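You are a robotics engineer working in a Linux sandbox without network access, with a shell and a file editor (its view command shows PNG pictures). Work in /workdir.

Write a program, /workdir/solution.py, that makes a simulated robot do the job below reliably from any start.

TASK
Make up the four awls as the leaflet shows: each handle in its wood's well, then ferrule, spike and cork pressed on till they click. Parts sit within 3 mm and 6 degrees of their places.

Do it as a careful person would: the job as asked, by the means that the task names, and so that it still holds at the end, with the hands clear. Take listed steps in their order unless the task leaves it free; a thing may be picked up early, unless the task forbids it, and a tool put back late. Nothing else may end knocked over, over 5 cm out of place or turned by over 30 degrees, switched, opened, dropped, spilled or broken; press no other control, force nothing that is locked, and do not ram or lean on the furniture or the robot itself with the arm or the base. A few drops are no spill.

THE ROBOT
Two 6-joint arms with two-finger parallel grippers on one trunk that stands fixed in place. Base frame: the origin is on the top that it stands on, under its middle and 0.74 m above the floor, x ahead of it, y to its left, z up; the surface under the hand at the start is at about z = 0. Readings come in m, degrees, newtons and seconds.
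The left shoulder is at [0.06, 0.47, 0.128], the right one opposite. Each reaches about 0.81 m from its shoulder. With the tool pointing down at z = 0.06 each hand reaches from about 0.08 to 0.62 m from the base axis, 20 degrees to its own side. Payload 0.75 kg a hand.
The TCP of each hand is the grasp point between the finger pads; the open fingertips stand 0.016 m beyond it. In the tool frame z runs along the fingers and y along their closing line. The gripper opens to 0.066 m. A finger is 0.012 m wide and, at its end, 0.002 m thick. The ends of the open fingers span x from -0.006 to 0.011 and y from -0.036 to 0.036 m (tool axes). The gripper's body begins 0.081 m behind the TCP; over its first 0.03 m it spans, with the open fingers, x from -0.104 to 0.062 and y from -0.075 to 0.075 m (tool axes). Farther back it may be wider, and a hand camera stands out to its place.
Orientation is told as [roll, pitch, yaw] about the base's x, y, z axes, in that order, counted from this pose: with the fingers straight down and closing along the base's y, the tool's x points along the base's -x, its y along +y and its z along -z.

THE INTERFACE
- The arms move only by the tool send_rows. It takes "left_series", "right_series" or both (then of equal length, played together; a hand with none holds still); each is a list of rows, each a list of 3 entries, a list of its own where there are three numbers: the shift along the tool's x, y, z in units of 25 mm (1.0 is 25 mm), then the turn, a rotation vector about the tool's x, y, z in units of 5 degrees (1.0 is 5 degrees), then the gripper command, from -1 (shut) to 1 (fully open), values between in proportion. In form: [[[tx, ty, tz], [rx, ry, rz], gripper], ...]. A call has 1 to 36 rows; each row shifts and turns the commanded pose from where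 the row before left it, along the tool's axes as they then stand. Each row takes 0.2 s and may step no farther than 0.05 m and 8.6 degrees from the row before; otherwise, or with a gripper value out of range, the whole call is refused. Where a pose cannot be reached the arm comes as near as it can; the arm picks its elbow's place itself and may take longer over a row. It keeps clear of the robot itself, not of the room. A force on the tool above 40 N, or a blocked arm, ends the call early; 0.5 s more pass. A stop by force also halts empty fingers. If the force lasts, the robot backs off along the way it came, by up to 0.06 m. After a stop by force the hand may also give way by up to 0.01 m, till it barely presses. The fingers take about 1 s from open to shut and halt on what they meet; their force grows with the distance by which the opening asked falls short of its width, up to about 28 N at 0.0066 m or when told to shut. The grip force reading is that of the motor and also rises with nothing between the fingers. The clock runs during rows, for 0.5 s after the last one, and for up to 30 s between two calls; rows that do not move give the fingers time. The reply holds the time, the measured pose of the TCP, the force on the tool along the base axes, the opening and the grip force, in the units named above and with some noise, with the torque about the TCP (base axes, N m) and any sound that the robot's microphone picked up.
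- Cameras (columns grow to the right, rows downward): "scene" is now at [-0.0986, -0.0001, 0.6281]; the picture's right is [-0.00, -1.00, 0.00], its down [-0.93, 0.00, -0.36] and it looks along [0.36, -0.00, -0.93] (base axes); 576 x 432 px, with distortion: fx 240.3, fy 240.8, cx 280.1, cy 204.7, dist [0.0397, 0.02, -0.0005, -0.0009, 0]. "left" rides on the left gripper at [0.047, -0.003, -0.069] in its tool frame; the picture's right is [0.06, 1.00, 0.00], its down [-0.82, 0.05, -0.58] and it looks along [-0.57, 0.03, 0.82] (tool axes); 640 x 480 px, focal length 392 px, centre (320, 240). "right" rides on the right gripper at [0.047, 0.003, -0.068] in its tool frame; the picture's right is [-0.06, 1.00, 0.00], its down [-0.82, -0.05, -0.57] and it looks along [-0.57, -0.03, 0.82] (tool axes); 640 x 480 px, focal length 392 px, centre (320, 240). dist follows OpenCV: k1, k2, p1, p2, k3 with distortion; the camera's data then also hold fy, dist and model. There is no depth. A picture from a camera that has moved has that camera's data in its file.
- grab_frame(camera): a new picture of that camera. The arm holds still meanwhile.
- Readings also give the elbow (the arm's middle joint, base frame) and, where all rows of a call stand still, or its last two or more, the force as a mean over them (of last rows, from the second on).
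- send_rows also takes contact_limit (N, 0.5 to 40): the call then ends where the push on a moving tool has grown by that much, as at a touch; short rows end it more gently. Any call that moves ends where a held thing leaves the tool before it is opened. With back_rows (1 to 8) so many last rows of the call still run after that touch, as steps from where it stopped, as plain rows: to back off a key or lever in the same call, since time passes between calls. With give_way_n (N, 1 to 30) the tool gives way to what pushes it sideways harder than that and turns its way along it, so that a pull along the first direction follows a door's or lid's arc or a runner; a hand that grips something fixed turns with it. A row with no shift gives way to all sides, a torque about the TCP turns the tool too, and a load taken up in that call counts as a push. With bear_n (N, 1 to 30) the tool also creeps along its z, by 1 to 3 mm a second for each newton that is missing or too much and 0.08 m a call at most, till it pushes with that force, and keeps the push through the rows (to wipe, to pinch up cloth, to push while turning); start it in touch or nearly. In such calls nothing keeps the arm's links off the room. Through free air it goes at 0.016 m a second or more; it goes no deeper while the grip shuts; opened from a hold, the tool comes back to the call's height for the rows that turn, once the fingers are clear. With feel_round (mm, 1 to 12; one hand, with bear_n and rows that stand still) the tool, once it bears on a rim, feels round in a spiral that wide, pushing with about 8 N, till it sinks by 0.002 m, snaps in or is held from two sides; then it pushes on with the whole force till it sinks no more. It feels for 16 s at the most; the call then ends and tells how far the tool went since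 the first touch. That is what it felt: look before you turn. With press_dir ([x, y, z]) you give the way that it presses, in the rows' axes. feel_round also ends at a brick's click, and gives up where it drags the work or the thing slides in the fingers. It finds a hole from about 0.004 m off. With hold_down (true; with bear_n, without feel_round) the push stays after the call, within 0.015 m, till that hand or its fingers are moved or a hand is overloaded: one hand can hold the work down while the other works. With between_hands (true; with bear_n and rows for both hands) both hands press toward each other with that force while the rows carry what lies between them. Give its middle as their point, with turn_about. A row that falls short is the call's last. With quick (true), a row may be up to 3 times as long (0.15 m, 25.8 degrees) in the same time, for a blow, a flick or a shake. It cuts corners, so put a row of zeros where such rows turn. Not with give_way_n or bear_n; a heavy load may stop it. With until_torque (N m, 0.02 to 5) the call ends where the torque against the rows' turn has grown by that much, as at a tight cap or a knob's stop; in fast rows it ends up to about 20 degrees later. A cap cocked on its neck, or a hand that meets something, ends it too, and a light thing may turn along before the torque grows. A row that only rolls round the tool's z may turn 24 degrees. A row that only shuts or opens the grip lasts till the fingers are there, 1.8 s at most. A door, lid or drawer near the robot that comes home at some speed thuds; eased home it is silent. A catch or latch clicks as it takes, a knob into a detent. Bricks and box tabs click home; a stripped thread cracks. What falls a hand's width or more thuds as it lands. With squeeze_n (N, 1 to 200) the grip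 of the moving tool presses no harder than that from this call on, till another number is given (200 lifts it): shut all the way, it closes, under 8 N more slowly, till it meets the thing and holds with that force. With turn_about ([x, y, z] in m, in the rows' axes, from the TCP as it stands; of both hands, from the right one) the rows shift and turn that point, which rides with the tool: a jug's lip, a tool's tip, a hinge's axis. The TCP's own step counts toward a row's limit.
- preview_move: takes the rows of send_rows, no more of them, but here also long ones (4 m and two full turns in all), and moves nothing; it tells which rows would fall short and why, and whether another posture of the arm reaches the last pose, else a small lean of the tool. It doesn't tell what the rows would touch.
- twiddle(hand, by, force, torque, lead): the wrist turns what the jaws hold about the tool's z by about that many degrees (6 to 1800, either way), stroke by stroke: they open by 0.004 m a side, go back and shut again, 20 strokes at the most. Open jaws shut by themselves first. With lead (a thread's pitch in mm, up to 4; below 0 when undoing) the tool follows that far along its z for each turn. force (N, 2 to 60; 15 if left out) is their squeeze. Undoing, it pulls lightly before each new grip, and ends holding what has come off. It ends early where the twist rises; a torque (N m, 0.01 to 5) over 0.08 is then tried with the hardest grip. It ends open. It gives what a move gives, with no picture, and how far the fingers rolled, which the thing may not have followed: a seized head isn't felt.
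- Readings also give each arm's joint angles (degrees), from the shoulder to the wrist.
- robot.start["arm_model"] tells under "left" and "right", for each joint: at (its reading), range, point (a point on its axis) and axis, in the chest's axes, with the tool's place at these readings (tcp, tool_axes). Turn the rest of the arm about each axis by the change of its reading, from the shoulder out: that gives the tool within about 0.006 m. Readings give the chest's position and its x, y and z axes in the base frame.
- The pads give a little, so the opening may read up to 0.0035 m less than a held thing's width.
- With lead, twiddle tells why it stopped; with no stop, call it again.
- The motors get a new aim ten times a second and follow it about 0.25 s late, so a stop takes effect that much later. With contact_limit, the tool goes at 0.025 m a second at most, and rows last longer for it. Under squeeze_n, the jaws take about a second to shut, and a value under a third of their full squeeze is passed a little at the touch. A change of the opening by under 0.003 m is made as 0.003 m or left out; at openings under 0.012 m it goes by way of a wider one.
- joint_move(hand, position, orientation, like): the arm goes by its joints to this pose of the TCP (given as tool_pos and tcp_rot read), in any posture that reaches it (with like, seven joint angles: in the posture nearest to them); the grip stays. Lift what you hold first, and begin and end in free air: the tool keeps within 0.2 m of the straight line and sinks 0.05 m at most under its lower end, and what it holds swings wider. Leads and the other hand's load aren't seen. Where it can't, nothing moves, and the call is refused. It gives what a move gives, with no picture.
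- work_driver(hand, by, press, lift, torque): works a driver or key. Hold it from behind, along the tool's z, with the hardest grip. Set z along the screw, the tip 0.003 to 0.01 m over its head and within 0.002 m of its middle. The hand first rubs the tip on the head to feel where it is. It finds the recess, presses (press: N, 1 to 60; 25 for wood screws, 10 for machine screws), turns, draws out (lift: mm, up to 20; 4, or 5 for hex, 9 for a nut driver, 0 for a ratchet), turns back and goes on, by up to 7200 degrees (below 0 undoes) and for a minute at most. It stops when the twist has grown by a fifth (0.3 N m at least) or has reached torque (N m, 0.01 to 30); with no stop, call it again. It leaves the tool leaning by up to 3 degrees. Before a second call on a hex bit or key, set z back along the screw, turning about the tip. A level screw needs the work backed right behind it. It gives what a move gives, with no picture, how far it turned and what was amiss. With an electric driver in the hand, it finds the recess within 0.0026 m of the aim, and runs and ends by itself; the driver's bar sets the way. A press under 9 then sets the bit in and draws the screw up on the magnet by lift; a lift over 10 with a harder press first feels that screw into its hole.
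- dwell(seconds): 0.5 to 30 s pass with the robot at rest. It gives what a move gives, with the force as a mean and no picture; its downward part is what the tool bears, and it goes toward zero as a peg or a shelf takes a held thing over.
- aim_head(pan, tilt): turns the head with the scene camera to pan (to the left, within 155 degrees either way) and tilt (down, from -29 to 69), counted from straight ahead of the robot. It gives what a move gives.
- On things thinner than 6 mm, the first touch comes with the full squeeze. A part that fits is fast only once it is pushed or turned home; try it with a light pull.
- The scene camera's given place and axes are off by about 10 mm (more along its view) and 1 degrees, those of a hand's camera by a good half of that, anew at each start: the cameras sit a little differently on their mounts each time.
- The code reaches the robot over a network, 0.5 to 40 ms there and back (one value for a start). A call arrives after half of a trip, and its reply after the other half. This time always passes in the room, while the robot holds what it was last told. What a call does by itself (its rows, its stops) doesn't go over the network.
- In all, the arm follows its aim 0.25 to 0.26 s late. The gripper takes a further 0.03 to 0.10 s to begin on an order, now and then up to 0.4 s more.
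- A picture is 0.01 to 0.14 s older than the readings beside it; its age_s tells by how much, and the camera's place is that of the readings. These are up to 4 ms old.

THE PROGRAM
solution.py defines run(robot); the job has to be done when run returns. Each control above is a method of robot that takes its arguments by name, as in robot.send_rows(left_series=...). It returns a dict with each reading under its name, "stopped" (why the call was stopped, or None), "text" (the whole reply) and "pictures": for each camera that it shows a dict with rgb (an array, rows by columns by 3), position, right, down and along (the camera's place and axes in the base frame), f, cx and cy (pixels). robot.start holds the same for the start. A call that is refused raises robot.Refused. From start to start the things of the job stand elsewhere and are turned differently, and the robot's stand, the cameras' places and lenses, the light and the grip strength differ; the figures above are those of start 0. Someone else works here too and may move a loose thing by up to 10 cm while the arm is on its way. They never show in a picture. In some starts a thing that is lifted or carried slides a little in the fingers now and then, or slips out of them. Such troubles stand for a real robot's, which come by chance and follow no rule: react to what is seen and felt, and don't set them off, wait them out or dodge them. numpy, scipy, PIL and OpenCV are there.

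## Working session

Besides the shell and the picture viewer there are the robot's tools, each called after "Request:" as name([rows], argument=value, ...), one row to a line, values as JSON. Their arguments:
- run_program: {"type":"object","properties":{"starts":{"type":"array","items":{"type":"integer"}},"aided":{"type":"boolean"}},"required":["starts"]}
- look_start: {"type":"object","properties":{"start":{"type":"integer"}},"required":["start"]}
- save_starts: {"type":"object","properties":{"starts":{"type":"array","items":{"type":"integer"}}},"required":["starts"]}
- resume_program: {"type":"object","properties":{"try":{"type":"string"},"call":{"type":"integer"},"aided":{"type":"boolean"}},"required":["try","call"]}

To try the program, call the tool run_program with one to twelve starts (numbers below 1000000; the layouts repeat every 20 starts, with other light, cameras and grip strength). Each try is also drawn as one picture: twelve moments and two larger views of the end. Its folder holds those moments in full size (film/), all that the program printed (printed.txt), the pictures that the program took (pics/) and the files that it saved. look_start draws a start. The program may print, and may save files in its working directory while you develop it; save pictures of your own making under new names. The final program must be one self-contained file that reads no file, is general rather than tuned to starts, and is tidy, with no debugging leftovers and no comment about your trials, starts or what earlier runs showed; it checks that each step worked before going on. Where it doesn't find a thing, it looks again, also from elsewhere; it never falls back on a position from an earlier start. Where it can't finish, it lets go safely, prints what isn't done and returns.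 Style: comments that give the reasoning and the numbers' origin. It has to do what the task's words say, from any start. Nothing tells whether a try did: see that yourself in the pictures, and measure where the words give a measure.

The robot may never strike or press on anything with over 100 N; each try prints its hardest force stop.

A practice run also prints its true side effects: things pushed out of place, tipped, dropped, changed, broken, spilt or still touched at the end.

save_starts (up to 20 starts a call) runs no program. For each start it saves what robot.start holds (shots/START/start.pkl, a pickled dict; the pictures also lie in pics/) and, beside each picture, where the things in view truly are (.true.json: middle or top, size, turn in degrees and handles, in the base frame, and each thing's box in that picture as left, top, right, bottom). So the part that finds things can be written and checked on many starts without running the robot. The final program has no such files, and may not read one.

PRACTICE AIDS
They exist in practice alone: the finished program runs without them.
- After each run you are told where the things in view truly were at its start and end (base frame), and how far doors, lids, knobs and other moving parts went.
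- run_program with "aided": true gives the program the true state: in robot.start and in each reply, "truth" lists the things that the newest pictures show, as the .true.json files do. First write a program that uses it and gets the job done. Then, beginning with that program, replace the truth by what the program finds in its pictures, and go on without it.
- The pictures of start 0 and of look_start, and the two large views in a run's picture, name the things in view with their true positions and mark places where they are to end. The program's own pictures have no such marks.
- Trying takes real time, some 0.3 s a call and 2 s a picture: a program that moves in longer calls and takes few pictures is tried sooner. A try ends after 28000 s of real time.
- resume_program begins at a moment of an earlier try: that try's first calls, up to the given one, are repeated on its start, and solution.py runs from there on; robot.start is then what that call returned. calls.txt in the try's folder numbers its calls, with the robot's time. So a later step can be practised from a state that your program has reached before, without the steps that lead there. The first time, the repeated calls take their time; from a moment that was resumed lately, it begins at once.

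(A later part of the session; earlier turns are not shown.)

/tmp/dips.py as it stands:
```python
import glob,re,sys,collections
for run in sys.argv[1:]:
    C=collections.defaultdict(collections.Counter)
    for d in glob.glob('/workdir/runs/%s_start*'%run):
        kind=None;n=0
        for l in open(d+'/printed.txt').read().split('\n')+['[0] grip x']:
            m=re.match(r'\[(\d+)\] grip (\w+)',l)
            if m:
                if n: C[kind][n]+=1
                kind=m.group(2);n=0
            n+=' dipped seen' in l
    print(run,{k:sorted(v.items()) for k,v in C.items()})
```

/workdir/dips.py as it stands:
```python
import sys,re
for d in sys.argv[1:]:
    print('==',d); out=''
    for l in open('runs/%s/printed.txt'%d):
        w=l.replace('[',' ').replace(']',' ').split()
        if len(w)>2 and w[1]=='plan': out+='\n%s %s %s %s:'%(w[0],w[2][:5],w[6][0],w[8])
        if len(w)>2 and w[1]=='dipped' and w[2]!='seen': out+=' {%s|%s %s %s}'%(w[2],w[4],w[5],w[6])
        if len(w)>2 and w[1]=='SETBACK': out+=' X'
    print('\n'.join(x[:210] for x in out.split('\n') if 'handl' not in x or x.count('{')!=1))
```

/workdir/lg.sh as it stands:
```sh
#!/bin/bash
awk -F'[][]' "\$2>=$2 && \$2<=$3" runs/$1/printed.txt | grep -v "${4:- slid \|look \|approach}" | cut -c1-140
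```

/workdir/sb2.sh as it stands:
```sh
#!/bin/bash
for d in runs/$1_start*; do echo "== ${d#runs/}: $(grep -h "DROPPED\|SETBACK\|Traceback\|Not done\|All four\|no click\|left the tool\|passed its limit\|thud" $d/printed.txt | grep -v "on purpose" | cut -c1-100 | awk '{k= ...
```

Request:
run_program(starts=[140,141,142,143,144,145,146,147,148,149,150,151], aided=true)

```text
start 140: the program ran to its end; ended at 1422 s after 782 calls; force stops 0; side effects: none; picture: runs/050_start140/film.png
truly, at the start (base frame, m): blackwood handle middle [0.153, 0.104, 0.04], turned 146.0 degrees; boxwood handle middle [0.339, 0.286, 0.04], turned 69.0 degrees; padauk handle middle [0.1, 0.201, 0.04], turned -155.0 degrees; purpleheart handle middle [0.224, 0.299, 0.04], turned 80.0 degrees; brass ferrule middle [0.456, 0.331, 0.007], turned -29.0 degrees; steel spike middle [0.394, -0.154, 0.052], turned 87.0 degrees; cork guard middle [0.25, -0.162, 0.008], turned -45.0 degrees; brass ferrule middle [0.187, 0.167, 0.007], turned -120.0 degrees; steel spike middle [0.392, -0.194, 0.052], turned 87.0 degrees; cork guard middle [0.385, -0.344, 0.008], turned 2.0 degrees; brass ferrule middle [0.223, 0.214, 0.007], turned -41.0 degrees; steel spike middle [0.39, -0.234, 0.052], turned 87.0 degrees; cork guard middle [0.088, -0.091, 0.008], turned -7.0 degrees; brass ferrule middle [0.253, -0.239, 0.007], turned 32.0 degrees; steel spike middle [0.389, -0.274, 0.052], turned 87.0 degrees; cork guard middle [0.187, 0.014, 0.008], turned 167.0 degrees
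truly, at the end (base frame, m): blackwood handle middle [0.318, 0.136, 0.05], turned -139.0 degrees; boxwood handle middle [0.318, 0.072, 0.05], turned 40.0 degrees; padauk handle middle [0.318, 0.008, 0.05], turned -77.0 degrees; purpleheart handle middle [0.318, -0.056, 0.05], turned 64.0 degrees; brass ferrule middle [0.318, 0.008, 0.083], turned -83.0 degrees; steel spike middle [0.318, -0.056, 0.112], turned 60.0 degrees; cork guard middle [0.318, -0.056, 0.153], turned -38.0 degrees; brass ferrule middle [0.318, 0.072, 0.083], turned -112.0 degrees; steel spike middle [0.318, 0.008, 0.112], turned 78.0 degrees; cork guard middle [0.318, 0.072, 0.153], turned -71.0 degrees; brass ferrule middle [0.318, 0.136, 0.083], turned -18.0 degrees; steel spike middle [0.318, 0.072, 0.112], turned 110.0 degrees; cork guard middle [0.318, 0.008, 0.153], turned -140.0 degrees; brass ferrule middle [0.318, -0.056, 0.083], turned 41.0 degrees; steel spike middle [0.318, 0.136, 0.112], turned 88.0 degrees; cork guard middle [0.318, 0.136, 0.153], turned 41.0 degrees

start 141: the program ran to its end; ended at 1401 s after 780 calls; force stops 0; side effects: none; picture: runs/050_start141/film.png
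truly, at the start (base frame, m): blackwood handle middle [0.303, 0.178, 0.04], turned 8.0 degrees; boxwood handle middle [0.272, 0.427, 0.04], turned 12.0 degrees; padauk handle middle [0.345, 0.424, 0.04], turned -37.0 degrees; purpleheart handle middle [0.249, 0.162, 0.04], turned -71.0 degrees; brass ferrule middle [0.198, 0.368, 0.007], turned 109.0 degrees; steel spike middle [0.504, -0.147, 0.052], turned 105.0 degrees; cork guard middle [0.179, -0.186, 0.008], turned 81.0 degrees; brass ferrule middle [0.21, 0.243, 0.007], turned -88.0 degrees; steel spike middle [0.515, -0.186, 0.052], turned 105.0 degrees; cork guard middle [0.232, -0.266, 0.008], turned -30.0 degrees; brass ferrule middle [0.407, 0.339, 0.007], turned -90.0 degrees; steel spike middle [0.525, -0.225, 0.052], turned 105.0 degrees; cork guard middle [0.35, -0.106, 0.008], turned -110.0 degrees; brass ferrule middle [0.177, 0.284, 0.007], turned -147.0 degrees; steel spike middle [0.536, -0.263, 0.052], turned 105.0 degrees; cork guard middle [0.274, -0.109, 0.008], turned -7.0 degrees
truly, at the end (base frame, m): blackwood handle middle [0.368, 0.186, 0.05], turned 14.0 degrees; boxwood handle middle [0.368, 0.122, 0.05], turned -21.0 degrees; padauk handle middle [0.368, 0.058, 0.05], turned -85.0 degrees; purpleheart handle middle [0.368, -0.006, 0.05], turned -67.0 degrees; brass ferrule middle [0.368, 0.122, 0.083], turned 98.0 degrees; cork guard middle [0.368, 0.186, 0.153], turned -114.0 degrees; brass ferrule middle [0.368, 0.186, 0.083], turned -68.0 degrees; steel spike middle [0.368, -0.006, 0.112], turned 132.0 degrees; cork guard middle [0.368, 0.058, 0.153], turned -82.0 degrees; brass ferrule middle [0.368, -0.006, 0.083], turned -124.0 degrees; cork guard middle [0.368,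 -0.006, 0.153], turned -164.0 degrees; brass ferrule middle [0.368, 0.058, 0.083], turned -141.0 degrees; cork guard middle [0.368, 0.122, 0.153], turned -150.0 degrees; star knob middle [0.33, -0.52, 0.012], turned 90.0 degrees; maple segment middle [0.25, -0.625, 0.011], turned -88.0 degrees; padauk segment middle [0.325, -0.625, 0.011], turned -93.0 degrees

start 142: the program ran to its end; ended at 1599 s after 876 calls; force stops 0; side effects: none; picture: runs/050_start142/film.png
truly, at the start (base frame, m): blackwood handle middle [0.162, 0.32, 0.04], turned -168.0 degrees; boxwood handle middle [0.313, 0.064, 0.04], turned -12.0 degrees; padauk handle middle [0.095, 0.012, 0.04], turned -90.0 degrees; purpleheart handle middle [0.002, 0.2, 0.04], turned -27.0 degrees; brass ferrule middle [0.282, -0.105, 0.007], turned -31.0 degrees; steel spike middle [0.311, -0.225, 0.052], turned 91.0 degrees; cork guard middle [0.32, 0.008, 0.008], turned 112.0 degrees; brass ferrule middle [0.271, 0.216, 0.007], turned -88.0 degrees; steel spike middle [0.312, -0.265, 0.052], turned 91.0 degrees; cork guard middle [0.218, -0.412, 0.008], turned 157.0 degrees; brass ferrule middle [0.09, -0.072, 0.007], turned 120.0 degrees; steel spike middle [0.312, -0.305, 0.052], turned 91.0 degrees; cork guard middle [0.302, -0.167, 0.008], turned -133.0 degrees; brass ferrule middle [0.176, 0.173, 0.007], turned -180.0 degrees; steel spike middle [0.313, -0.345, 0.052], turned 91.0 degrees; cork guard middle [0.238, -0.191, 0.008], turned 171.0 degrees
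truly, at the end (base frame, m): blackwood handle middle [0.218, 0.086, 0.05], turned 178.0 degrees; boxwood handle middle [0.218, 0.022, 0.05], turned -4.0 degrees; padauk handle middle [0.218, -0.042, 0.05], turned -66.0 degrees; purpleheart handle middle [0.218, -0.106, 0.05], turned 23.0 degrees; brass ferrule middle [0.218, -0.106, 0.083], turned -138.0 degrees; steel spike middle [0.218, -0.042, 0.112], turned 60.0 degrees; cork guard middle [0.218, 0.086, 0.153], turned 31.0 degrees; brass ferrule middle [0.218, 0.086, 0.083], turned -108.0 degrees; steel spike middle [0.218, -0.106, 0.112], turned 91.0 degrees; cork guard middle [0.218, -0.106, 0.153], turned -89.0 degrees; brass ferrule middle [0.218, -0.042, 0.083], turned 73.0 degrees; steel spike middle [0.218, 0.022, 0.112], turned 115.0 degrees; cork guard middle [0.218, 0.022, 0.153], turned -29.0 degrees; brass ferrule middle [0.218, 0.022, 0.083], turned 179.0 degrees; steel spike middle [0.218, 0.086, 0.112], turned 139.0 degrees; cork guard middle [0.218, -0.042, 0.153], turned -18.0 degrees

start 143: the program ran to its end; ended at 1485 s after 803 calls; force stops 0; side effects: none; picture: runs/050_start143/film.png
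truly, at the start (base frame, m): blackwood handle middle [0.253, 0.304, 0.04], turned -85.0 degrees; boxwood handle middle [0.363, 0.345, 0.04], turned 106.0 degrees; padauk handle middle [0.276, 0.431, 0.04], turned 152.0 degrees; purpleheart handle middle [0.335, 0.027, 0.04], turned -20.0 degrees; brass ferrule middle [0.338, 0.184, 0.007], turned -117.0 degrees; steel spike middle [0.375, -0.125, 0.052], turned 77.0 degrees; cork guard middle [0.238, -0.122, 0.008], turned -145.0 degrees; brass ferrule middle [0.333, 0.425, 0.007], turned 161.0 degrees; steel spike middle [0.366, -0.164, 0.052], turned 77.0 degrees; cork guard middle [0.129, 0.092, 0.008], turned -71.0 degrees; brass ferrule middle [0.147, -0.017, 0.007], turned 58.0 degrees; steel spike middle [0.357, -0.203, 0.052], turned 77.0 degrees; cork guard middle [0.371, -0.066, 0.008], turned -143.0 degrees; brass ferrule middle [0.029, 0.229, 0.007], turned 56.0 degrees; steel spike middle [0.348, -0.242, 0.052], turned 77.0 degrees; cork guard middle [0.179, -0.277, 0.008], turned -81.0 degrees
truly, at the end (base frame, m): blackwood handle middle [0.268, 0.186, 0.05], turned -87.0 degrees; boxwood handle middle [0.268, 0.122, 0.05], turned 99.0 degrees; padauk handle middle [0.268, 0.058, 0.05], turned 100.0 degrees; purpleheart handle middle [0.268, -0.006, 0.05], turned -32.0 degrees; brass ferrule middle [0.268, 0.058, 0.083], turned -14.0 degrees; steel spike middle [0.268, 0.186, 0.112], turned 57.0 degrees; cork guard middle [0.268, 0.058, 0.153], turned -39.0 degrees; brass ferrule middle [0.268, 0.122, 0.083], turned 114.0 degrees; steel spike middle [0.268, -0.006, 0.112], turned 102.0 degrees; cork guard middle [0.268, 0.122, 0.153], turned -90.0 degrees; brass ferrule middle [0.268,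 -0.006, 0.083], turned -22.0 degrees; cork guard middle [0.268, -0.006, 0.153], turned -45.0 degrees; brass ferrule middle [0.268, 0.186, 0.083], turned -66.0 degrees; cork guard middle [0.268, 0.186, 0.153], turned -79.0 degrees; star knob middle [0.23, -0.52, 0.012], turned 90.0 degrees; padauk segment middle [0.225, -0.625, 0.011], turned -93.0 degrees

start 144: the program ran to its end; ended at 1512 s after 828 calls; force stops 0; side effects: none; picture: runs/050_start144/film.png
truly, at the start (base frame, m): blackwood handle middle [0.371, 0.37, 0.04], turned 41.0 degrees; boxwood handle middle [0.172, 0.138, 0.04], turned 85.0 degrees; padauk handle middle [0.015, 0.144, 0.04], turned -132.0 degrees; purpleheart handle middle [0.295, 0.307, 0.04], turned 160.0 degrees; brass ferrule middle [0.377, 0.074, 0.007], turned 132.0 degrees; steel spike middle [0.227, -0.166, 0.052], turned 83.0 degrees; cork guard middle [0.039, -0.21, 0.008], turned -43.0 degrees; brass ferrule middle [0.178, -0.029, 0.007], turned -111.0 degrees; steel spike middle [0.222, -0.205, 0.052], turned 83.0 degrees; cork guard middle [0.282, -0.123, 0.008], turned 177.0 degrees; brass ferrule middle [0.311, 0.367, 0.007], turned -20.0 degrees; steel spike middle [0.217, -0.245, 0.052], turned 83.0 degrees; cork guard middle [0.383, 0.121, 0.008], turned 107.0 degrees; brass ferrule middle [0.135, 0.286, 0.007], turned 88.0 degrees; steel spike middle [0.212, -0.285, 0.052], turned 83.0 degrees; cork guard middle [0.349, -0.043, 0.008], turned 133.0 degrees
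truly, at the end (base frame, m): blackwood handle middle [0.268, 0.186, 0.05], turned -14.0 degrees; boxwood handle middle [0.268, 0.122, 0.05], turned 99.0 degrees; padauk handle middle [0.268, 0.058, 0.05], turned -121.0 degrees; purpleheart handle middle [0.268, -0.006, 0.05], turned 130.0 degrees; brass ferrule middle [0.268, 0.058, 0.083], turned 164.0 degrees; steel spike middle [0.268, 0.186, 0.112], turned 128.0 degrees; cork guard middle [0.268, 0.058, 0.153], turned -62.0 degrees; brass ferrule middle [0.268, -0.006, 0.083], turned 146.0 degrees; steel spike middle [0.268, -0.006, 0.112], turned 85.0 degrees; cork guard middle [0.268, -0.006, 0.153], turned -94.0 degrees; brass ferrule middle [0.268, 0.122, 0.083], turned -61.0 degrees; steel spike middle [0.268, 0.058, 0.112], turned 91.0 degrees; cork guard middle [0.268, 0.122, 0.153], turned 34.0 degrees; brass ferrule middle [0.268, 0.186, 0.083], turned 101.0 degrees; steel spike middle [0.268, 0.122, 0.112], turned 49.0 degrees; cork guard middle [0.268, 0.186, 0.153], turned 28.0 degrees

start 145: the program ran to its end; ended at 1662 s after 912 calls; force stops 2, the hardest at 40 N; side effects: none; picture: runs/050_start145/film.png
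truly, at the start (base frame, m): blackwood handle middle [0.188, 0.273, 0.04], turned -124.0 degrees; boxwood handle middle [0.231, 0.01, 0.04], turned -136.0 degrees; padauk handle middle [0.447, 0.432, 0.04], turned 145.0 degrees; purpleheart handle middle [0.393, 0.292, 0.04], turned -149.0 degrees; brass ferrule middle [0.464, 0.245, 0.007], turned 140.0 degrees; steel spike middle [0.417, -0.28, 0.052], turned 92.0 degrees; cork guard middle [0.11, -0.152, 0.008], turned -109.0 degrees; brass ferrule middle [0.363, 0.224, 0.007], turned -56.0 degrees; steel spike middle [0.419, -0.32, 0.052], turned 92.0 degrees; cork guard middle [0.482, -0.086, 0.008], turned -27.0 degrees; brass ferrule middle [0.278, 0.126, 0.007], turned -18.0 degrees; steel spike middle [0.42, -0.36, 0.052], turned 92.0 degrees; cork guard middle [0.315, -0.2, 0.008], turned 135.0 degrees; brass ferrule middle [0.438, 0.03, 0.007], turned 92.0 degrees; steel spike middle [0.422, -0.4, 0.052], turned 92.0 degrees; cork guard middle [0.262, -0.257, 0.008], turned 74.0 degrees
truly, at the end (base frame, m): blackwood handle middle [0.368, 0.086, 0.05], turned -115.0 degrees; boxwood handle middle [0.368, 0.022, 0.05], turned -121.0 degrees; padauk handle middle [0.368, -0.042, 0.05], turned 96.0 degrees; purpleheart handle middle [0.368, -0.106, 0.05], turned -17.0 degrees; brass ferrule middle [0.368, -0.042, 0.083], turned 111.0 degrees; cork guard middle [0.368, 0.022, 0.153], turned -160.0 degrees; brass ferrule middle [0.368, 0.086, 0.083], turned -56.0 degrees; cork guard middle [0.368, 0.086, 0.153], turned 34.0 degrees; brass ferrule middle [0.368, 0.022, 0.083], turned -59.0 degrees; steel spike middle [0.368, 0.022, 0.112], turned 103.0 degrees; cork guard middle [0.368, -0.042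, 0.153], turned -97.0 degrees; brass ferrule middle [0.368, -0.106, 0.083], turned 151.0 degrees; steel spike middle [0.368, 0.086, 0.112], turned 105.0 degrees; cork guard middle [0.368, -0.106, 0.153], turned -100.0 degrees; star knob middle [0.33, -0.62, 0.012], turned 90.0 degrees; drilled spike block middle [0.416, -0.34, 0.014], turned -89.0 degrees

start 146: the program ran to its end; ended at 1666 s after 893 calls; force stops 0; side effects: none; picture: runs/050_start146/film.png
truly, at the start (base frame, m): blackwood handle middle [0.443, 0.298, 0.04], turned 68.0 degrees; boxwood handle middle [0.36, -0.116, 0.04], turned 103.0 degrees; padauk handle middle [0.085, 0.029, 0.04], turned 83.0 degrees; purpleheart handle middle [0.164, 0.342, 0.04], turned 113.0 degrees; brass ferrule middle [0.182, 0.234, 0.007], turned 158.0 degrees; steel spike middle [0.211, -0.251, 0.052], turned 69.0 degrees; cork guard middle [0.31, 0.034, 0.008], turned 71.0 degrees; brass ferrule middle [0.118, 0.193, 0.007], turned -156.0 degrees; steel spike middle [0.197, -0.288, 0.052], turned 69.0 degrees; cork guard middle [0.174, -0.091, 0.008], turned -62.0 degrees; brass ferrule middle [0.181, 0.167, 0.007], turned 115.0 degrees; steel spike middle [0.183, -0.326, 0.052], turned 69.0 degrees; cork guard middle [0.141, -0.136, 0.008], turned -108.0 degrees; brass ferrule middle [0.351, 0.117, 0.007], turned 46.0 degrees; steel spike middle [0.169, -0.363, 0.052], turned 69.0 degrees; cork guard middle [0.349, -0.174, 0.008], turned -73.0 degrees
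truly, at the end (base frame, m): blackwood handle middle [0.268, 0.086, 0.05], turned 35.0 degrees; boxwood handle middle [0.268, 0.022, 0.05], turned 130.0 degrees; padauk handle middle [0.268, -0.042, 0.05], turned 118.0 degrees; purpleheart handle middle [0.268, -0.106, 0.05], turned -124.0 degrees; brass ferrule middle [0.268, 0.086, 0.083], turned 162.0 degrees; cork guard middle [0.268, 0.022, 0.153], turned 75.0 degrees; brass ferrule middle [0.268, -0.106, 0.083], turned -101.0 degrees; steel spike middle [0.268, 0.022, 0.112], turned 106.0 degrees; cork guard middle [0.268, -0.106, 0.153], turned -40.0 degrees; brass ferrule middle [0.268, 0.022, 0.083], turned 118.0 degrees; steel spike middle [0.268, -0.042, 0.112], turned 68.0 degrees; cork guard middle [0.268, -0.042, 0.153], turned -22.0 degrees; brass ferrule middle [0.268, -0.042, 0.083], turned 126.0 degrees; steel spike middle [0.268, -0.106, 0.112], turned 74.0 degrees; cork guard middle [0.268, 0.086, 0.153], turned -72.0 degrees; star knob middle [0.23, -0.62, 0.012], turned 90.0 degrees

start 147: the program ran to its end; ended at 1431 s after 805 calls; force stops 0; side effects: none; picture: runs/050_start147/film.png
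truly, at the start (base frame, m): blackwood handle middle [0.106, 0.21, 0.04], turned 97.0 degrees; boxwood handle middle [0.232, 0.41, 0.04], turned -36.0 degrees; padauk handle middle [0.358, 0.32, 0.04], turned -109.0 degrees; purpleheart handle middle [0.258, 0.346, 0.04], turned 37.0 degrees; brass ferrule middle [0.182, 0.078, 0.007], turned -108.0 degrees; steel spike middle [0.371, -0.07, 0.052], turned 65.0 degrees; cork guard middle [0.325, -0.313, 0.008], turned 98.0 degrees; brass ferrule middle [0.053, 0.21, 0.007], turned 64.0 degrees; steel spike middle [0.354, -0.106, 0.052], turned 65.0 degrees; cork guard middle [0.282, -0.25, 0.008], turned 30.0 degrees; brass ferrule middle [0.049, 0.064, 0.007], turned 168.0 degrees; steel spike middle [0.337, -0.142, 0.052], turned 65.0 degrees; cork guard middle [0.332, -0.001, 0.008], turned -39.0 degrees; brass ferrule middle [0.391, 0.17, 0.007], turned 4.0 degrees; steel spike middle [0.32, -0.179, 0.052], turned 65.0 degrees; cork guard middle [0.35, -0.242, 0.008], turned -141.0 degrees
truly, at the end (base frame, m): blackwood handle middle [0.268, 0.236, 0.05], turned 56.0 degrees; boxwood handle middle [0.268, 0.172, 0.05], turned -69.0 degrees; padauk handle middle [0.268, 0.108, 0.05], turned -138.0 degrees; purpleheart handle middle [0.268, 0.044, 0.05], turned 8.0 degrees; brass ferrule middle [0.268, 0.236, 0.083], turned 21.0 degrees; steel spike middle [0.268, 0.236, 0.112], turned 81.0 degrees; cork guard middle [0.268, 0.108, 0.153], turned -80.0 degrees; brass ferrule middle [0.268, 0.172, 0.083], turned -18.0 degrees; steel spike middle [0.268, 0.172, 0.112], turned 102.0 degrees; cork guard middle [0.268, 0.172, 0.153], turned -88.0 degrees; brass ferrule middle [0.268, 0.044, 0.083], turned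 -144.0 degrees; steel spike middle [0.268, 0.044, 0.112], turned 89.0 degrees; cork guard middle [0.268, 0.044, 0.153], turned -59.0 degrees; brass ferrule middle [0.268, 0.108, 0.083], turned -34.0 degrees; steel spike middle [0.268, 0.108, 0.112], turned 89.0 degrees; cork guard middle [0.268, 0.236, 0.153], turned 47.0 degrees

start 148: the program ran to its end; ended at 1616 s after 866 calls; force stops 0; side effects: none; picture: runs/050_start148/film.png
truly, at the start (base frame, m): blackwood handle middle [0.212, 0.452, 0.04], turned -88.0 degrees; boxwood handle middle [0.216, 0.185, 0.04], turned 17.0 degrees; padauk handle middle [0.365, 0.144, 0.04], turned 136.0 degrees; purpleheart handle middle [0.311, 0.299, 0.04], turned -81.0 degrees; brass ferrule middle [0.395, 0.067, 0.007], turned 81.0 degrees; steel spike middle [0.384, -0.151, 0.052], turned 110.0 degrees; cork guard middle [0.433, 0.194, 0.008], turned -150.0 degrees; brass ferrule middle [0.051, 0.201, 0.007], turned 23.0 degrees; steel spike middle [0.398, -0.189, 0.052], turned 110.0 degrees; cork guard middle [0.317, -0.094, 0.008], turned 123.0 degrees; brass ferrule middle [0.122, 0.061, 0.007], turned 142.0 degrees; steel spike middle [0.411, -0.226, 0.052], turned 110.0 degrees; cork guard middle [0.19, -0.363, 0.008], turned -10.0 degrees; brass ferrule middle [0.234, 0.132, 0.007], turned -63.0 degrees; steel spike middle [0.425, -0.264, 0.052], turned 110.0 degrees; cork guard middle [0.438, 0.05, 0.008], turned 57.0 degrees
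truly, at the end (base frame, m): blackwood handle middle [0.318, 0.186, 0.05], turned -126.0 degrees; boxwood handle middle [0.318, 0.122, 0.05], turned 30.0 degrees; padauk handle middle [0.318, 0.058, 0.05], turned 131.0 degrees; purpleheart handle middle [0.318, -0.006, 0.05], turned -108.0 degrees; brass ferrule middle [0.318, -0.006, 0.083], turned -173.0 degrees; steel spike middle [0.318, 0.186, 0.112], turned 154.0 degrees; cork guard middle [0.318, 0.186, 0.153], turned 40.0 degrees; brass ferrule middle [0.318, 0.122, 0.083], turned 29.0 degrees; steel spike middle [0.318, -0.006, 0.112], turned 132.0 degrees; cork guard middle [0.318, -0.006, 0.153], turned -52.0 degrees; brass ferrule middle [0.318, 0.186, 0.083], turned 125.0 degrees; steel spike middle [0.318, 0.058, 0.112], turned 104.0 degrees; cork guard middle [0.318, 0.058, 0.153], turned -101.0 degrees; brass ferrule middle [0.318, 0.058, 0.083], turned -109.0 degrees; steel spike middle [0.318, 0.122, 0.112], turned 112.0 degrees; cork guard middle [0.318, 0.122, 0.153], turned 143.0 degrees

start 149: the program ran to its end; ended at 1789 s after 961 calls; force stops 0; side effects: none; picture: runs/050_start149/film.png
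truly, at the start (base frame, m): blackwood handle middle [0.402, 0.29, 0.04], turned -149.0 degrees; boxwood handle middle [0.153, 0.329, 0.04], turned -172.0 degrees; padauk handle middle [0.245, 0.329, 0.04], turned -123.0 degrees; purpleheart handle middle [0.46, 0.075, 0.04], turned -101.0 degrees; brass ferrule middle [0.46, 0.393, 0.007], turned 6.0 degrees; steel spike middle [0.458, -0.167, 0.052], turned 63.0 degrees; cork guard middle [0.124, -0.199, 0.008], turned 99.0 degrees; brass ferrule middle [0.152, 0.07, 0.007], turned -75.0 degrees; steel spike middle [0.44, -0.203, 0.052], turned 63.0 degrees; cork guard middle [0.559, -0.313, 0.008], turned -30.0 degrees; brass ferrule middle [0.18, 0.114, 0.007], turned 125.0 degrees; steel spike middle [0.422, -0.239, 0.052], turned 63.0 degrees; cork guard middle [0.225, -0.096, 0.008], turned 14.0 degrees; brass ferrule middle [0.436, 0.236, 0.007], turned 69.0 degrees; steel spike middle [0.404, -0.274, 0.052], turned 63.0 degrees; cork guard middle [0.493, -0.009, 0.008], turned 118.0 degrees
truly, at the end (base frame, m): blackwood handle middle [0.368, 0.186, 0.05], turned 6.0 degrees; boxwood handle middle [0.368, 0.122, 0.05], turned -170.0 degrees; padauk handle middle [0.368, 0.058, 0.05], turned -137.0 degrees; purpleheart handle middle [0.368, -0.006, 0.05], turned -115.0 degrees; brass ferrule middle [0.368, 0.186, 0.083], turned -27.0 degrees; steel spike middle [0.368, 0.186, 0.112], turned 171.0 degrees; cork guard middle [0.368, 0.122, 0.153], turned -158.0 degrees; brass ferrule middle [0.368, -0.006, 0.083], turned 5.0 degrees; steel spike middle [0.368, -0.006, 0.112], turned 91.0 degrees; cork guard middle [0.368, -0.006, 0.153], turned -61.0 degrees; brass ferrule middle [0.368, 0.122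, 0.083], turned 158.0 degrees; steel spike middle [0.368, 0.058, 0.112], turned 89.0 degrees; cork guard middle [0.368, 0.058, 0.153], turned -162.0 degrees; brass ferrule middle [0.368, 0.058, 0.083], turned -52.0 degrees; steel spike middle [0.368, 0.122, 0.112], turned 55.0 degrees; cork guard middle [0.368, 0.186, 0.153], turned 51.0 degrees

start 150: the program ran to its end; ended at 1734 s after 946 calls; force stops 0; side effects: none; picture: runs/050_start150/film.png
truly, at the start (base frame, m): blackwood handle middle [0.211, 0.146, 0.04], turned -34.0 degrees; boxwood handle middle [0.349, 0.279, 0.04], turned 2.0 degrees; padauk handle middle [0.212, 0.236, 0.04], turned -86.0 degrees; purpleheart handle middle [0.19, 0.412, 0.04], turned 92.0 degrees; brass ferrule middle [0.381, 0.053, 0.007], turned -94.0 degrees; steel spike middle [0.235, -0.174, 0.052], turned 108.0 degrees; cork guard middle [0.259, -0.041, 0.008], turned -180.0 degrees; brass ferrule middle [0.401, 0.175, 0.007], turned -52.0 degrees; steel spike middle [0.247, -0.212, 0.052], turned 108.0 degrees; cork guard middle [0.42, -0.106, 0.008], turned 21.0 degrees; brass ferrule middle [0.458, 0.383, 0.007], turned 103.0 degrees; steel spike middle [0.259, -0.25, 0.052], turned 108.0 degrees; cork guard middle [0.207, 0.076, 0.008], turned 114.0 degrees; brass ferrule middle [0.367, -0.169, 0.007], turned -86.0 degrees; steel spike middle [0.271, -0.289, 0.052], turned 108.0 degrees; cork guard middle [0.34, -0.34, 0.008], turned -162.0 degrees
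truly, at the end (base frame, m): blackwood handle middle [0.318, 0.186, 0.05], turned -18.0 degrees; boxwood handle middle [0.318, 0.122, 0.05], turned -12.0 degrees; padauk handle middle [0.318, 0.058, 0.05], turned -2.0 degrees; purpleheart handle middle [0.318, -0.006, 0.05], turned -61.0 degrees; brass ferrule middle [0.318, 0.058, 0.083], turned 30.0 degrees; steel spike middle [0.318, 0.186, 0.112], turned 170.0 degrees; cork guard middle [0.318, 0.186, 0.153], turned -53.0 degrees; brass ferrule middle [0.318, 0.122, 0.083], turned -48.0 degrees; cork guard middle [0.318, -0.006, 0.153], turned -93.0 degrees; brass ferrule middle [0.318, 0.186, 0.083], turned 69.0 degrees; cork guard middle [0.318, 0.122, 0.153], turned 38.0 degrees; brass ferrule middle [0.318, -0.006, 0.083], turned -71.0 degrees; steel spike middle [0.318, 0.122, 0.112], turned 97.0 degrees; cork guard middle [0.318, 0.058, 0.153], turned 58.0 degrees; star knob middle [0.28, -0.52, 0.012], turned 90.0 degrees; padauk segment middle [0.275, -0.625, 0.011], turned -93.0 degrees

start 151: the program ran to its end; ended at 1476 s after 812 calls; force stops 0; side effects: none; picture: runs/050_start151/film.png
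truly, at the start (base frame, m): blackwood handle middle [0.282, 0.265, 0.04], turned 5.0 degrees; boxwood handle middle [0.442, 0.331, 0.04], turned 98.0 degrees; padauk handle middle [0.189, 0.314, 0.04], turned 84.0 degrees; purpleheart handle middle [0.473, 0.15, 0.04], turned 1.0 degrees; brass ferrule middle [0.277, 0.132, 0.007], turned -159.0 degrees; steel spike middle [0.439, -0.165, 0.052], turned 75.0 degrees; cork guard middle [0.19, 0.069, 0.008], turned -79.0 degrees; brass ferrule middle [0.281, 0.06, 0.007], turned -95.0 degrees; steel spike middle [0.429, -0.204, 0.052], turned 75.0 degrees; cork guard middle [0.351, -0.332, 0.008], turned 118.0 degrees; brass ferrule middle [0.266, 0.441, 0.007], turned 170.0 degrees; steel spike middle [0.418, -0.243, 0.052], turned 75.0 degrees; cork guard middle [0.418, -0.095, 0.008], turned 71.0 degrees; brass ferrule middle [0.44, 0.053, 0.007], turned 105.0 degrees; steel spike middle [0.408, -0.282, 0.052], turned 75.0 degrees; cork guard middle [0.246, -0.021, 0.008], turned 107.0 degrees
truly, at the end (base frame, m): blackwood handle middle [0.368, 0.186, 0.05], turned 15.0 degrees; boxwood handle middle [0.368, 0.122, 0.05], turned 68.0 degrees; padauk handle middle [0.368, 0.058, 0.05], turned 87.0 degrees; purpleheart handle middle [0.368, -0.006, 0.05], turned -21.0 degrees; brass ferrule middle [0.368, 0.186, 0.083], turned -179.0 degrees; steel spike middle [0.368, 0.186, 0.112], turned 158.0 degrees; cork guard middle [0.368, -0.006, 0.153], turned -61.0 degrees; brass ferrule middle [0.368, 0.058, 0.083], turned -130.0 degrees; steel spike middle [0.368, -0.006, 0.112], turned 109.0 degrees; cork guard middle [0.368, 0.058, 0.153], turned -160.0 degrees; brass ferrule middle [0.368, 0.122, 0.083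], turned 128.0 degrees; steel spike middle [0.368, 0.058, 0.112], turned 103.0 degrees; cork guard middle [0.368, 0.186, 0.153], turned 61.0 degrees; brass ferrule middle [0.368, -0.006, 0.083], turned 167.0 degrees; cork guard middle [0.368, 0.122, 0.153], turned 153.0 degrees; star knob middle [0.33, -0.52, 0.012], turned 90.0 degrees
```

```bash
cd /workdir && ./sb2.sh 050 | sed 's/; the commanded pose is now the m[a-z]*//g' | cut -c1-420; ./py /tmp/dips.py 050; grep -n "!! stopped" runs/050_start145/printed.txt | cut -c1-150
```

```text
== 050_start140: OK
== 050_start141: OK
== 050_start142: [436] there was no free path; OK
== 050_start143: OK
== 050_start144: OK
== 050_start145: [188] !! stopped in row 9 (left hand): the held thing left the tool; Setback: stopped in row 9 (left hand): the held thing left the tool; [188] stopped in row 9 (left hand): the held thing left the tool; the commanded pose is now ; [252] the ferrule was not seen; [865] !! stopped in row 4 (left hand): the force on the tool passed its limit at 40 N (the readings ; [869] the cork did not click; [892] !
== 050_start146: [434] the cork was not where it had been; OK
== 050_start147: OK
== 050_start148: OK
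== 050_start149: [104] !! stopped in row 7 (left hand): the held thing left the tool; Setback: stopped in row 7 (left hand): the held thing left the tool; [104] stopped in row 7 (left hand): the held thing left the tool; the commanded pose is now ; [358] an awl did not stand upright; [773] the cork was not seen; OK
== 050_start150: [95] !! stopped in row 8 (left hand): the held thing left the tool; Setback: stopped in row 8 (left hand): the held thing left the tool; [95] stopped in row 8 (left hand): the held thing left the tool; the commanded pose is now t; [629] !! stopped in row 9 (right hand): the held thing left the tool; the commanded pose is now the ; Setback: stopped in row 9 (right hand): the held thing left the tool; 
== 050_start151: OK
050 {'handle': [(1, 48)], 'ferrule': [(1, 48)], 'spike': [(1, 47), (4, 1)], 'cork': [(1, 48)]}
170:[188] !! stopped in row 9 (left hand): the held thing left the tool; the commanded pose is now the measured one None
1145:[865] !! stopped in row 4 (left hand): the force on the tool passed its limit at 40 N (the readings are from after the stop); the commanded pose 
1180:[892] !! stopped in row 4 (right hand): the force on the tool passed its limit at 40 N (the readings are from after the stop); the commanded pose
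```

```bash
cd /workdir && ls && ./lg.sh 050_start145 855 900 2>&1 | cut -c1-260 | head -120
```

```text
__pycache__
allT.pkl
an.py
band.pkl
calfits.pkl
census.py
cmpf.py
cview.py
dev.py
devhook.py
dips.py
e1.py
e10.py
e11.py
e12.py
e2.py
e3.py
e4.py
e5.py
e6.py
e7.py
e8.py
e9.py
ed.py
final_copy.py
fing.pkl
fingerpics.pkl
head.txt
heard.py
holds0.pkl
holds1.pkl
lg.sh
lint.py
map.py
mk.sh
mkfinal.sh
montage.py
old
p1.py
p10.py
p11.py
p2.py
p3.py
p4.py
p5.py
p6.py
p7.py
p8.py
p9.py
pics
plot.py
pv.py
py
pz.py
rackfit.pkl
racks.pkl
runs
sb.sh
sb2.sh
sheet.py
shots
solution.py
src
start0
t_band.py
t_band2.py
t_band3.py
t_band4.py
t_blk.py
t_c16.py
t_click.py
t_cmd.py
t_colour.py
t_det.py
t_f2.py
t_fall.py
t_h.py
t_hold.py
t_hold2.py
t_hold3.py
t_hold4.py
t_hold5.py
t_hold6.py
t_j.py
t_j2.py
t_j3.py
t_j4.py
t_j5.py
t_label.py
t_p2.py
t_p3.py
t_palm.py
t_plan.py
t_rel.py
t_slide.py
t_surv.py
t_surv2.py
t_surv3.py
t_tilt.py
t_time.py
t_tr.py
t_vac.py
t_wedge.py
t_x.py
tail.txt
top0.py
top1.py
v
vis0.py
[855] felt [0.4 0.8 7.4] [-4.7, 8.2, -4.2]
[856] press 3 [ 0.0  1.5 -2.7] [3.6, -6.3, 13.3] 0.00 False
[857] press 6 [-0.7  1.6 -2.6] [2.7, -3.4, 13.1] 0.00 False
[858] press 9 [-0.7  1.8 -4.3] [1.2, -1.7, 12.9] 0.00 False
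[859] press 12 [-1.2  1.4 -4.5] [0.9, -0.3, 14.3] 0.00 False
[860] press 15 [-1.0  0.3 -4.6] [-2.5, 4.8, 16.3] 0.00 False
[861] press 18 [-0.9  1.4 -4.7] [0.2, -0.4, 21.1] 0.00 False
[862] press 21 [-0.5  0.5 -4.9] [1.9, -3.8, 29.9] 0.00 False
[863] press 24 [-1.0  1.0 -5.0] [1.5, -3.5, 32.4] 0.00 False
[864] press 27 [-0.8  1.2 -4.9] [1.3, 0.7, 31.7] 0.00 False
[865] !! stopped in row 4 (left hand): the force on the tool passed its limit at 40 N (the readings are from after the stop); the commanded 
[869] base 0.93 part 0.98 [ -0.3   0.7 133.0] [ 0.6 -0.8]
[869] see cork 0.98
[869] SETBACK the cork did not click
[871] press plan left 1.20 20.00
[871] press plan right 1.19 20.00
[875] base 0.87 part 0.94 [ -0.2   0.5 133.0] [ 0.4 -0.4]
[875] see cork 0.94
[877] base 0.88 part 0.96 [ -0.2   0.2 133.0] [0.4 0.3]
[877] see cork 0.96
[878] trim [ 0.9  0.2 -0.7]
[879] felt [-0.6 -0.2  7.8] [-3.2, -6.2, -3.8]
[880] felt [-0.2 -0.3  4.6] [-0.9, -0.3, 0.5]
[881] felt [-0.2  0.1  4.1] [4.8, 7.2, 8.0]
[882] felt [-0.7 -0.7  5.7] [-4.5, -6.9, -3.7]
[883] press 3 [-1.2 -1.3 -2.2] [-3.9, -6.2, 4.8] 0.00 False
[884] press 6 [-1.3 -1.6 -2.4] [-4.4, -6.7, 6.3] 0.00 False
[885] press 9 [-0.7 -0.5 -2.7] [0.6, 1.9, 16.7] 0.00 False
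[886] press 12 [-0.3 -1.1 -2.7] [-0.3, -1.4, 19.2] 0.00 False
[887] press 15 [-1.4 -1.9 -3.1] [-1.6, -3.4, 20.6] 0.00 False
[888] press 18 [-1.1 -1.1 -2.8] [1.5, 2.9, 24.1] 0.00 False
[889] press 21 [-1.4 -0.9 -3.0] [0.8, 0.5, 28.9] 0.00 False
[890] press 24 [-1.2 -1.6 -3.0] [0.5, 0.9, 31.1] 0.00 False
[891] press 27 [-1.1 -1.6 -3.2] [0.0, 1.4, 34.8] 0.00 False
[892] !! stopped in row 4 (right hand): the force on the tool passed its limit at 40 N (the readings are from after the stop); the commanded
[896] base 0.94 part 0.94 [  0.1   0.0 133.0] [-0.5 -0.2]
[896] see cork 0.94
[896] press plan left 0.32 5.00
[896] press plan right 1.13 35.00
[900] base 0.88 part 0.93 [ -0.2   0.3 132.9] [ 0.1 -0.3]
[900] see cork 0.93
[900] press plan left 0.76 25.00
[900] press plan right 0.40 10.00
```

```bash
cd /workdir && cat mkfinal.sh && wc -l src/* && cat head.txt
```

```text
#!/bin/bash
cd /workdir && cat head.txt src/[a-i]_*.py tail.txt | grep -v '#D$' > solution.py && python -m py_compile solution.py && python lint.py && cp solution.py final_copy.py
   102 src/a_geom.py
    42 src/b_chain.py
   426 src/c_vision.py
   278 src/d_arm.py
   130 src/e_room.py
   393 src/f_find.py
   386 src/g_bench.py
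   286 src/h_plan.py
   369 src/i_job.py
  2412 total
"""Makes up four awls: each handle in its wood's well, then ferrule, spike and cork pressed on till they click.

The holes leave about half a millimetre of play, while the arms' readings are off by millimetres and degrees. So:
- The head's camera only finds the rack and the leaflet. The rack then serves as a target for calibrating both
  arms, and its labels are read to tell which well takes which wood.
- The hands' cameras find the parts by colour and silhouette, and place them by fitting their outlines to the
  pictures. A held part and its hole are fitted in the same picture, so that the hand's error cancels.
- The joints are soft and have friction. Their commands allow for that, and contact is felt as a stall.
- Each step is checked: a grip by the opening, an entry by the depth reached, a press by its click. After a
  setback the program looks again and goes on from what it sees.
"""
```

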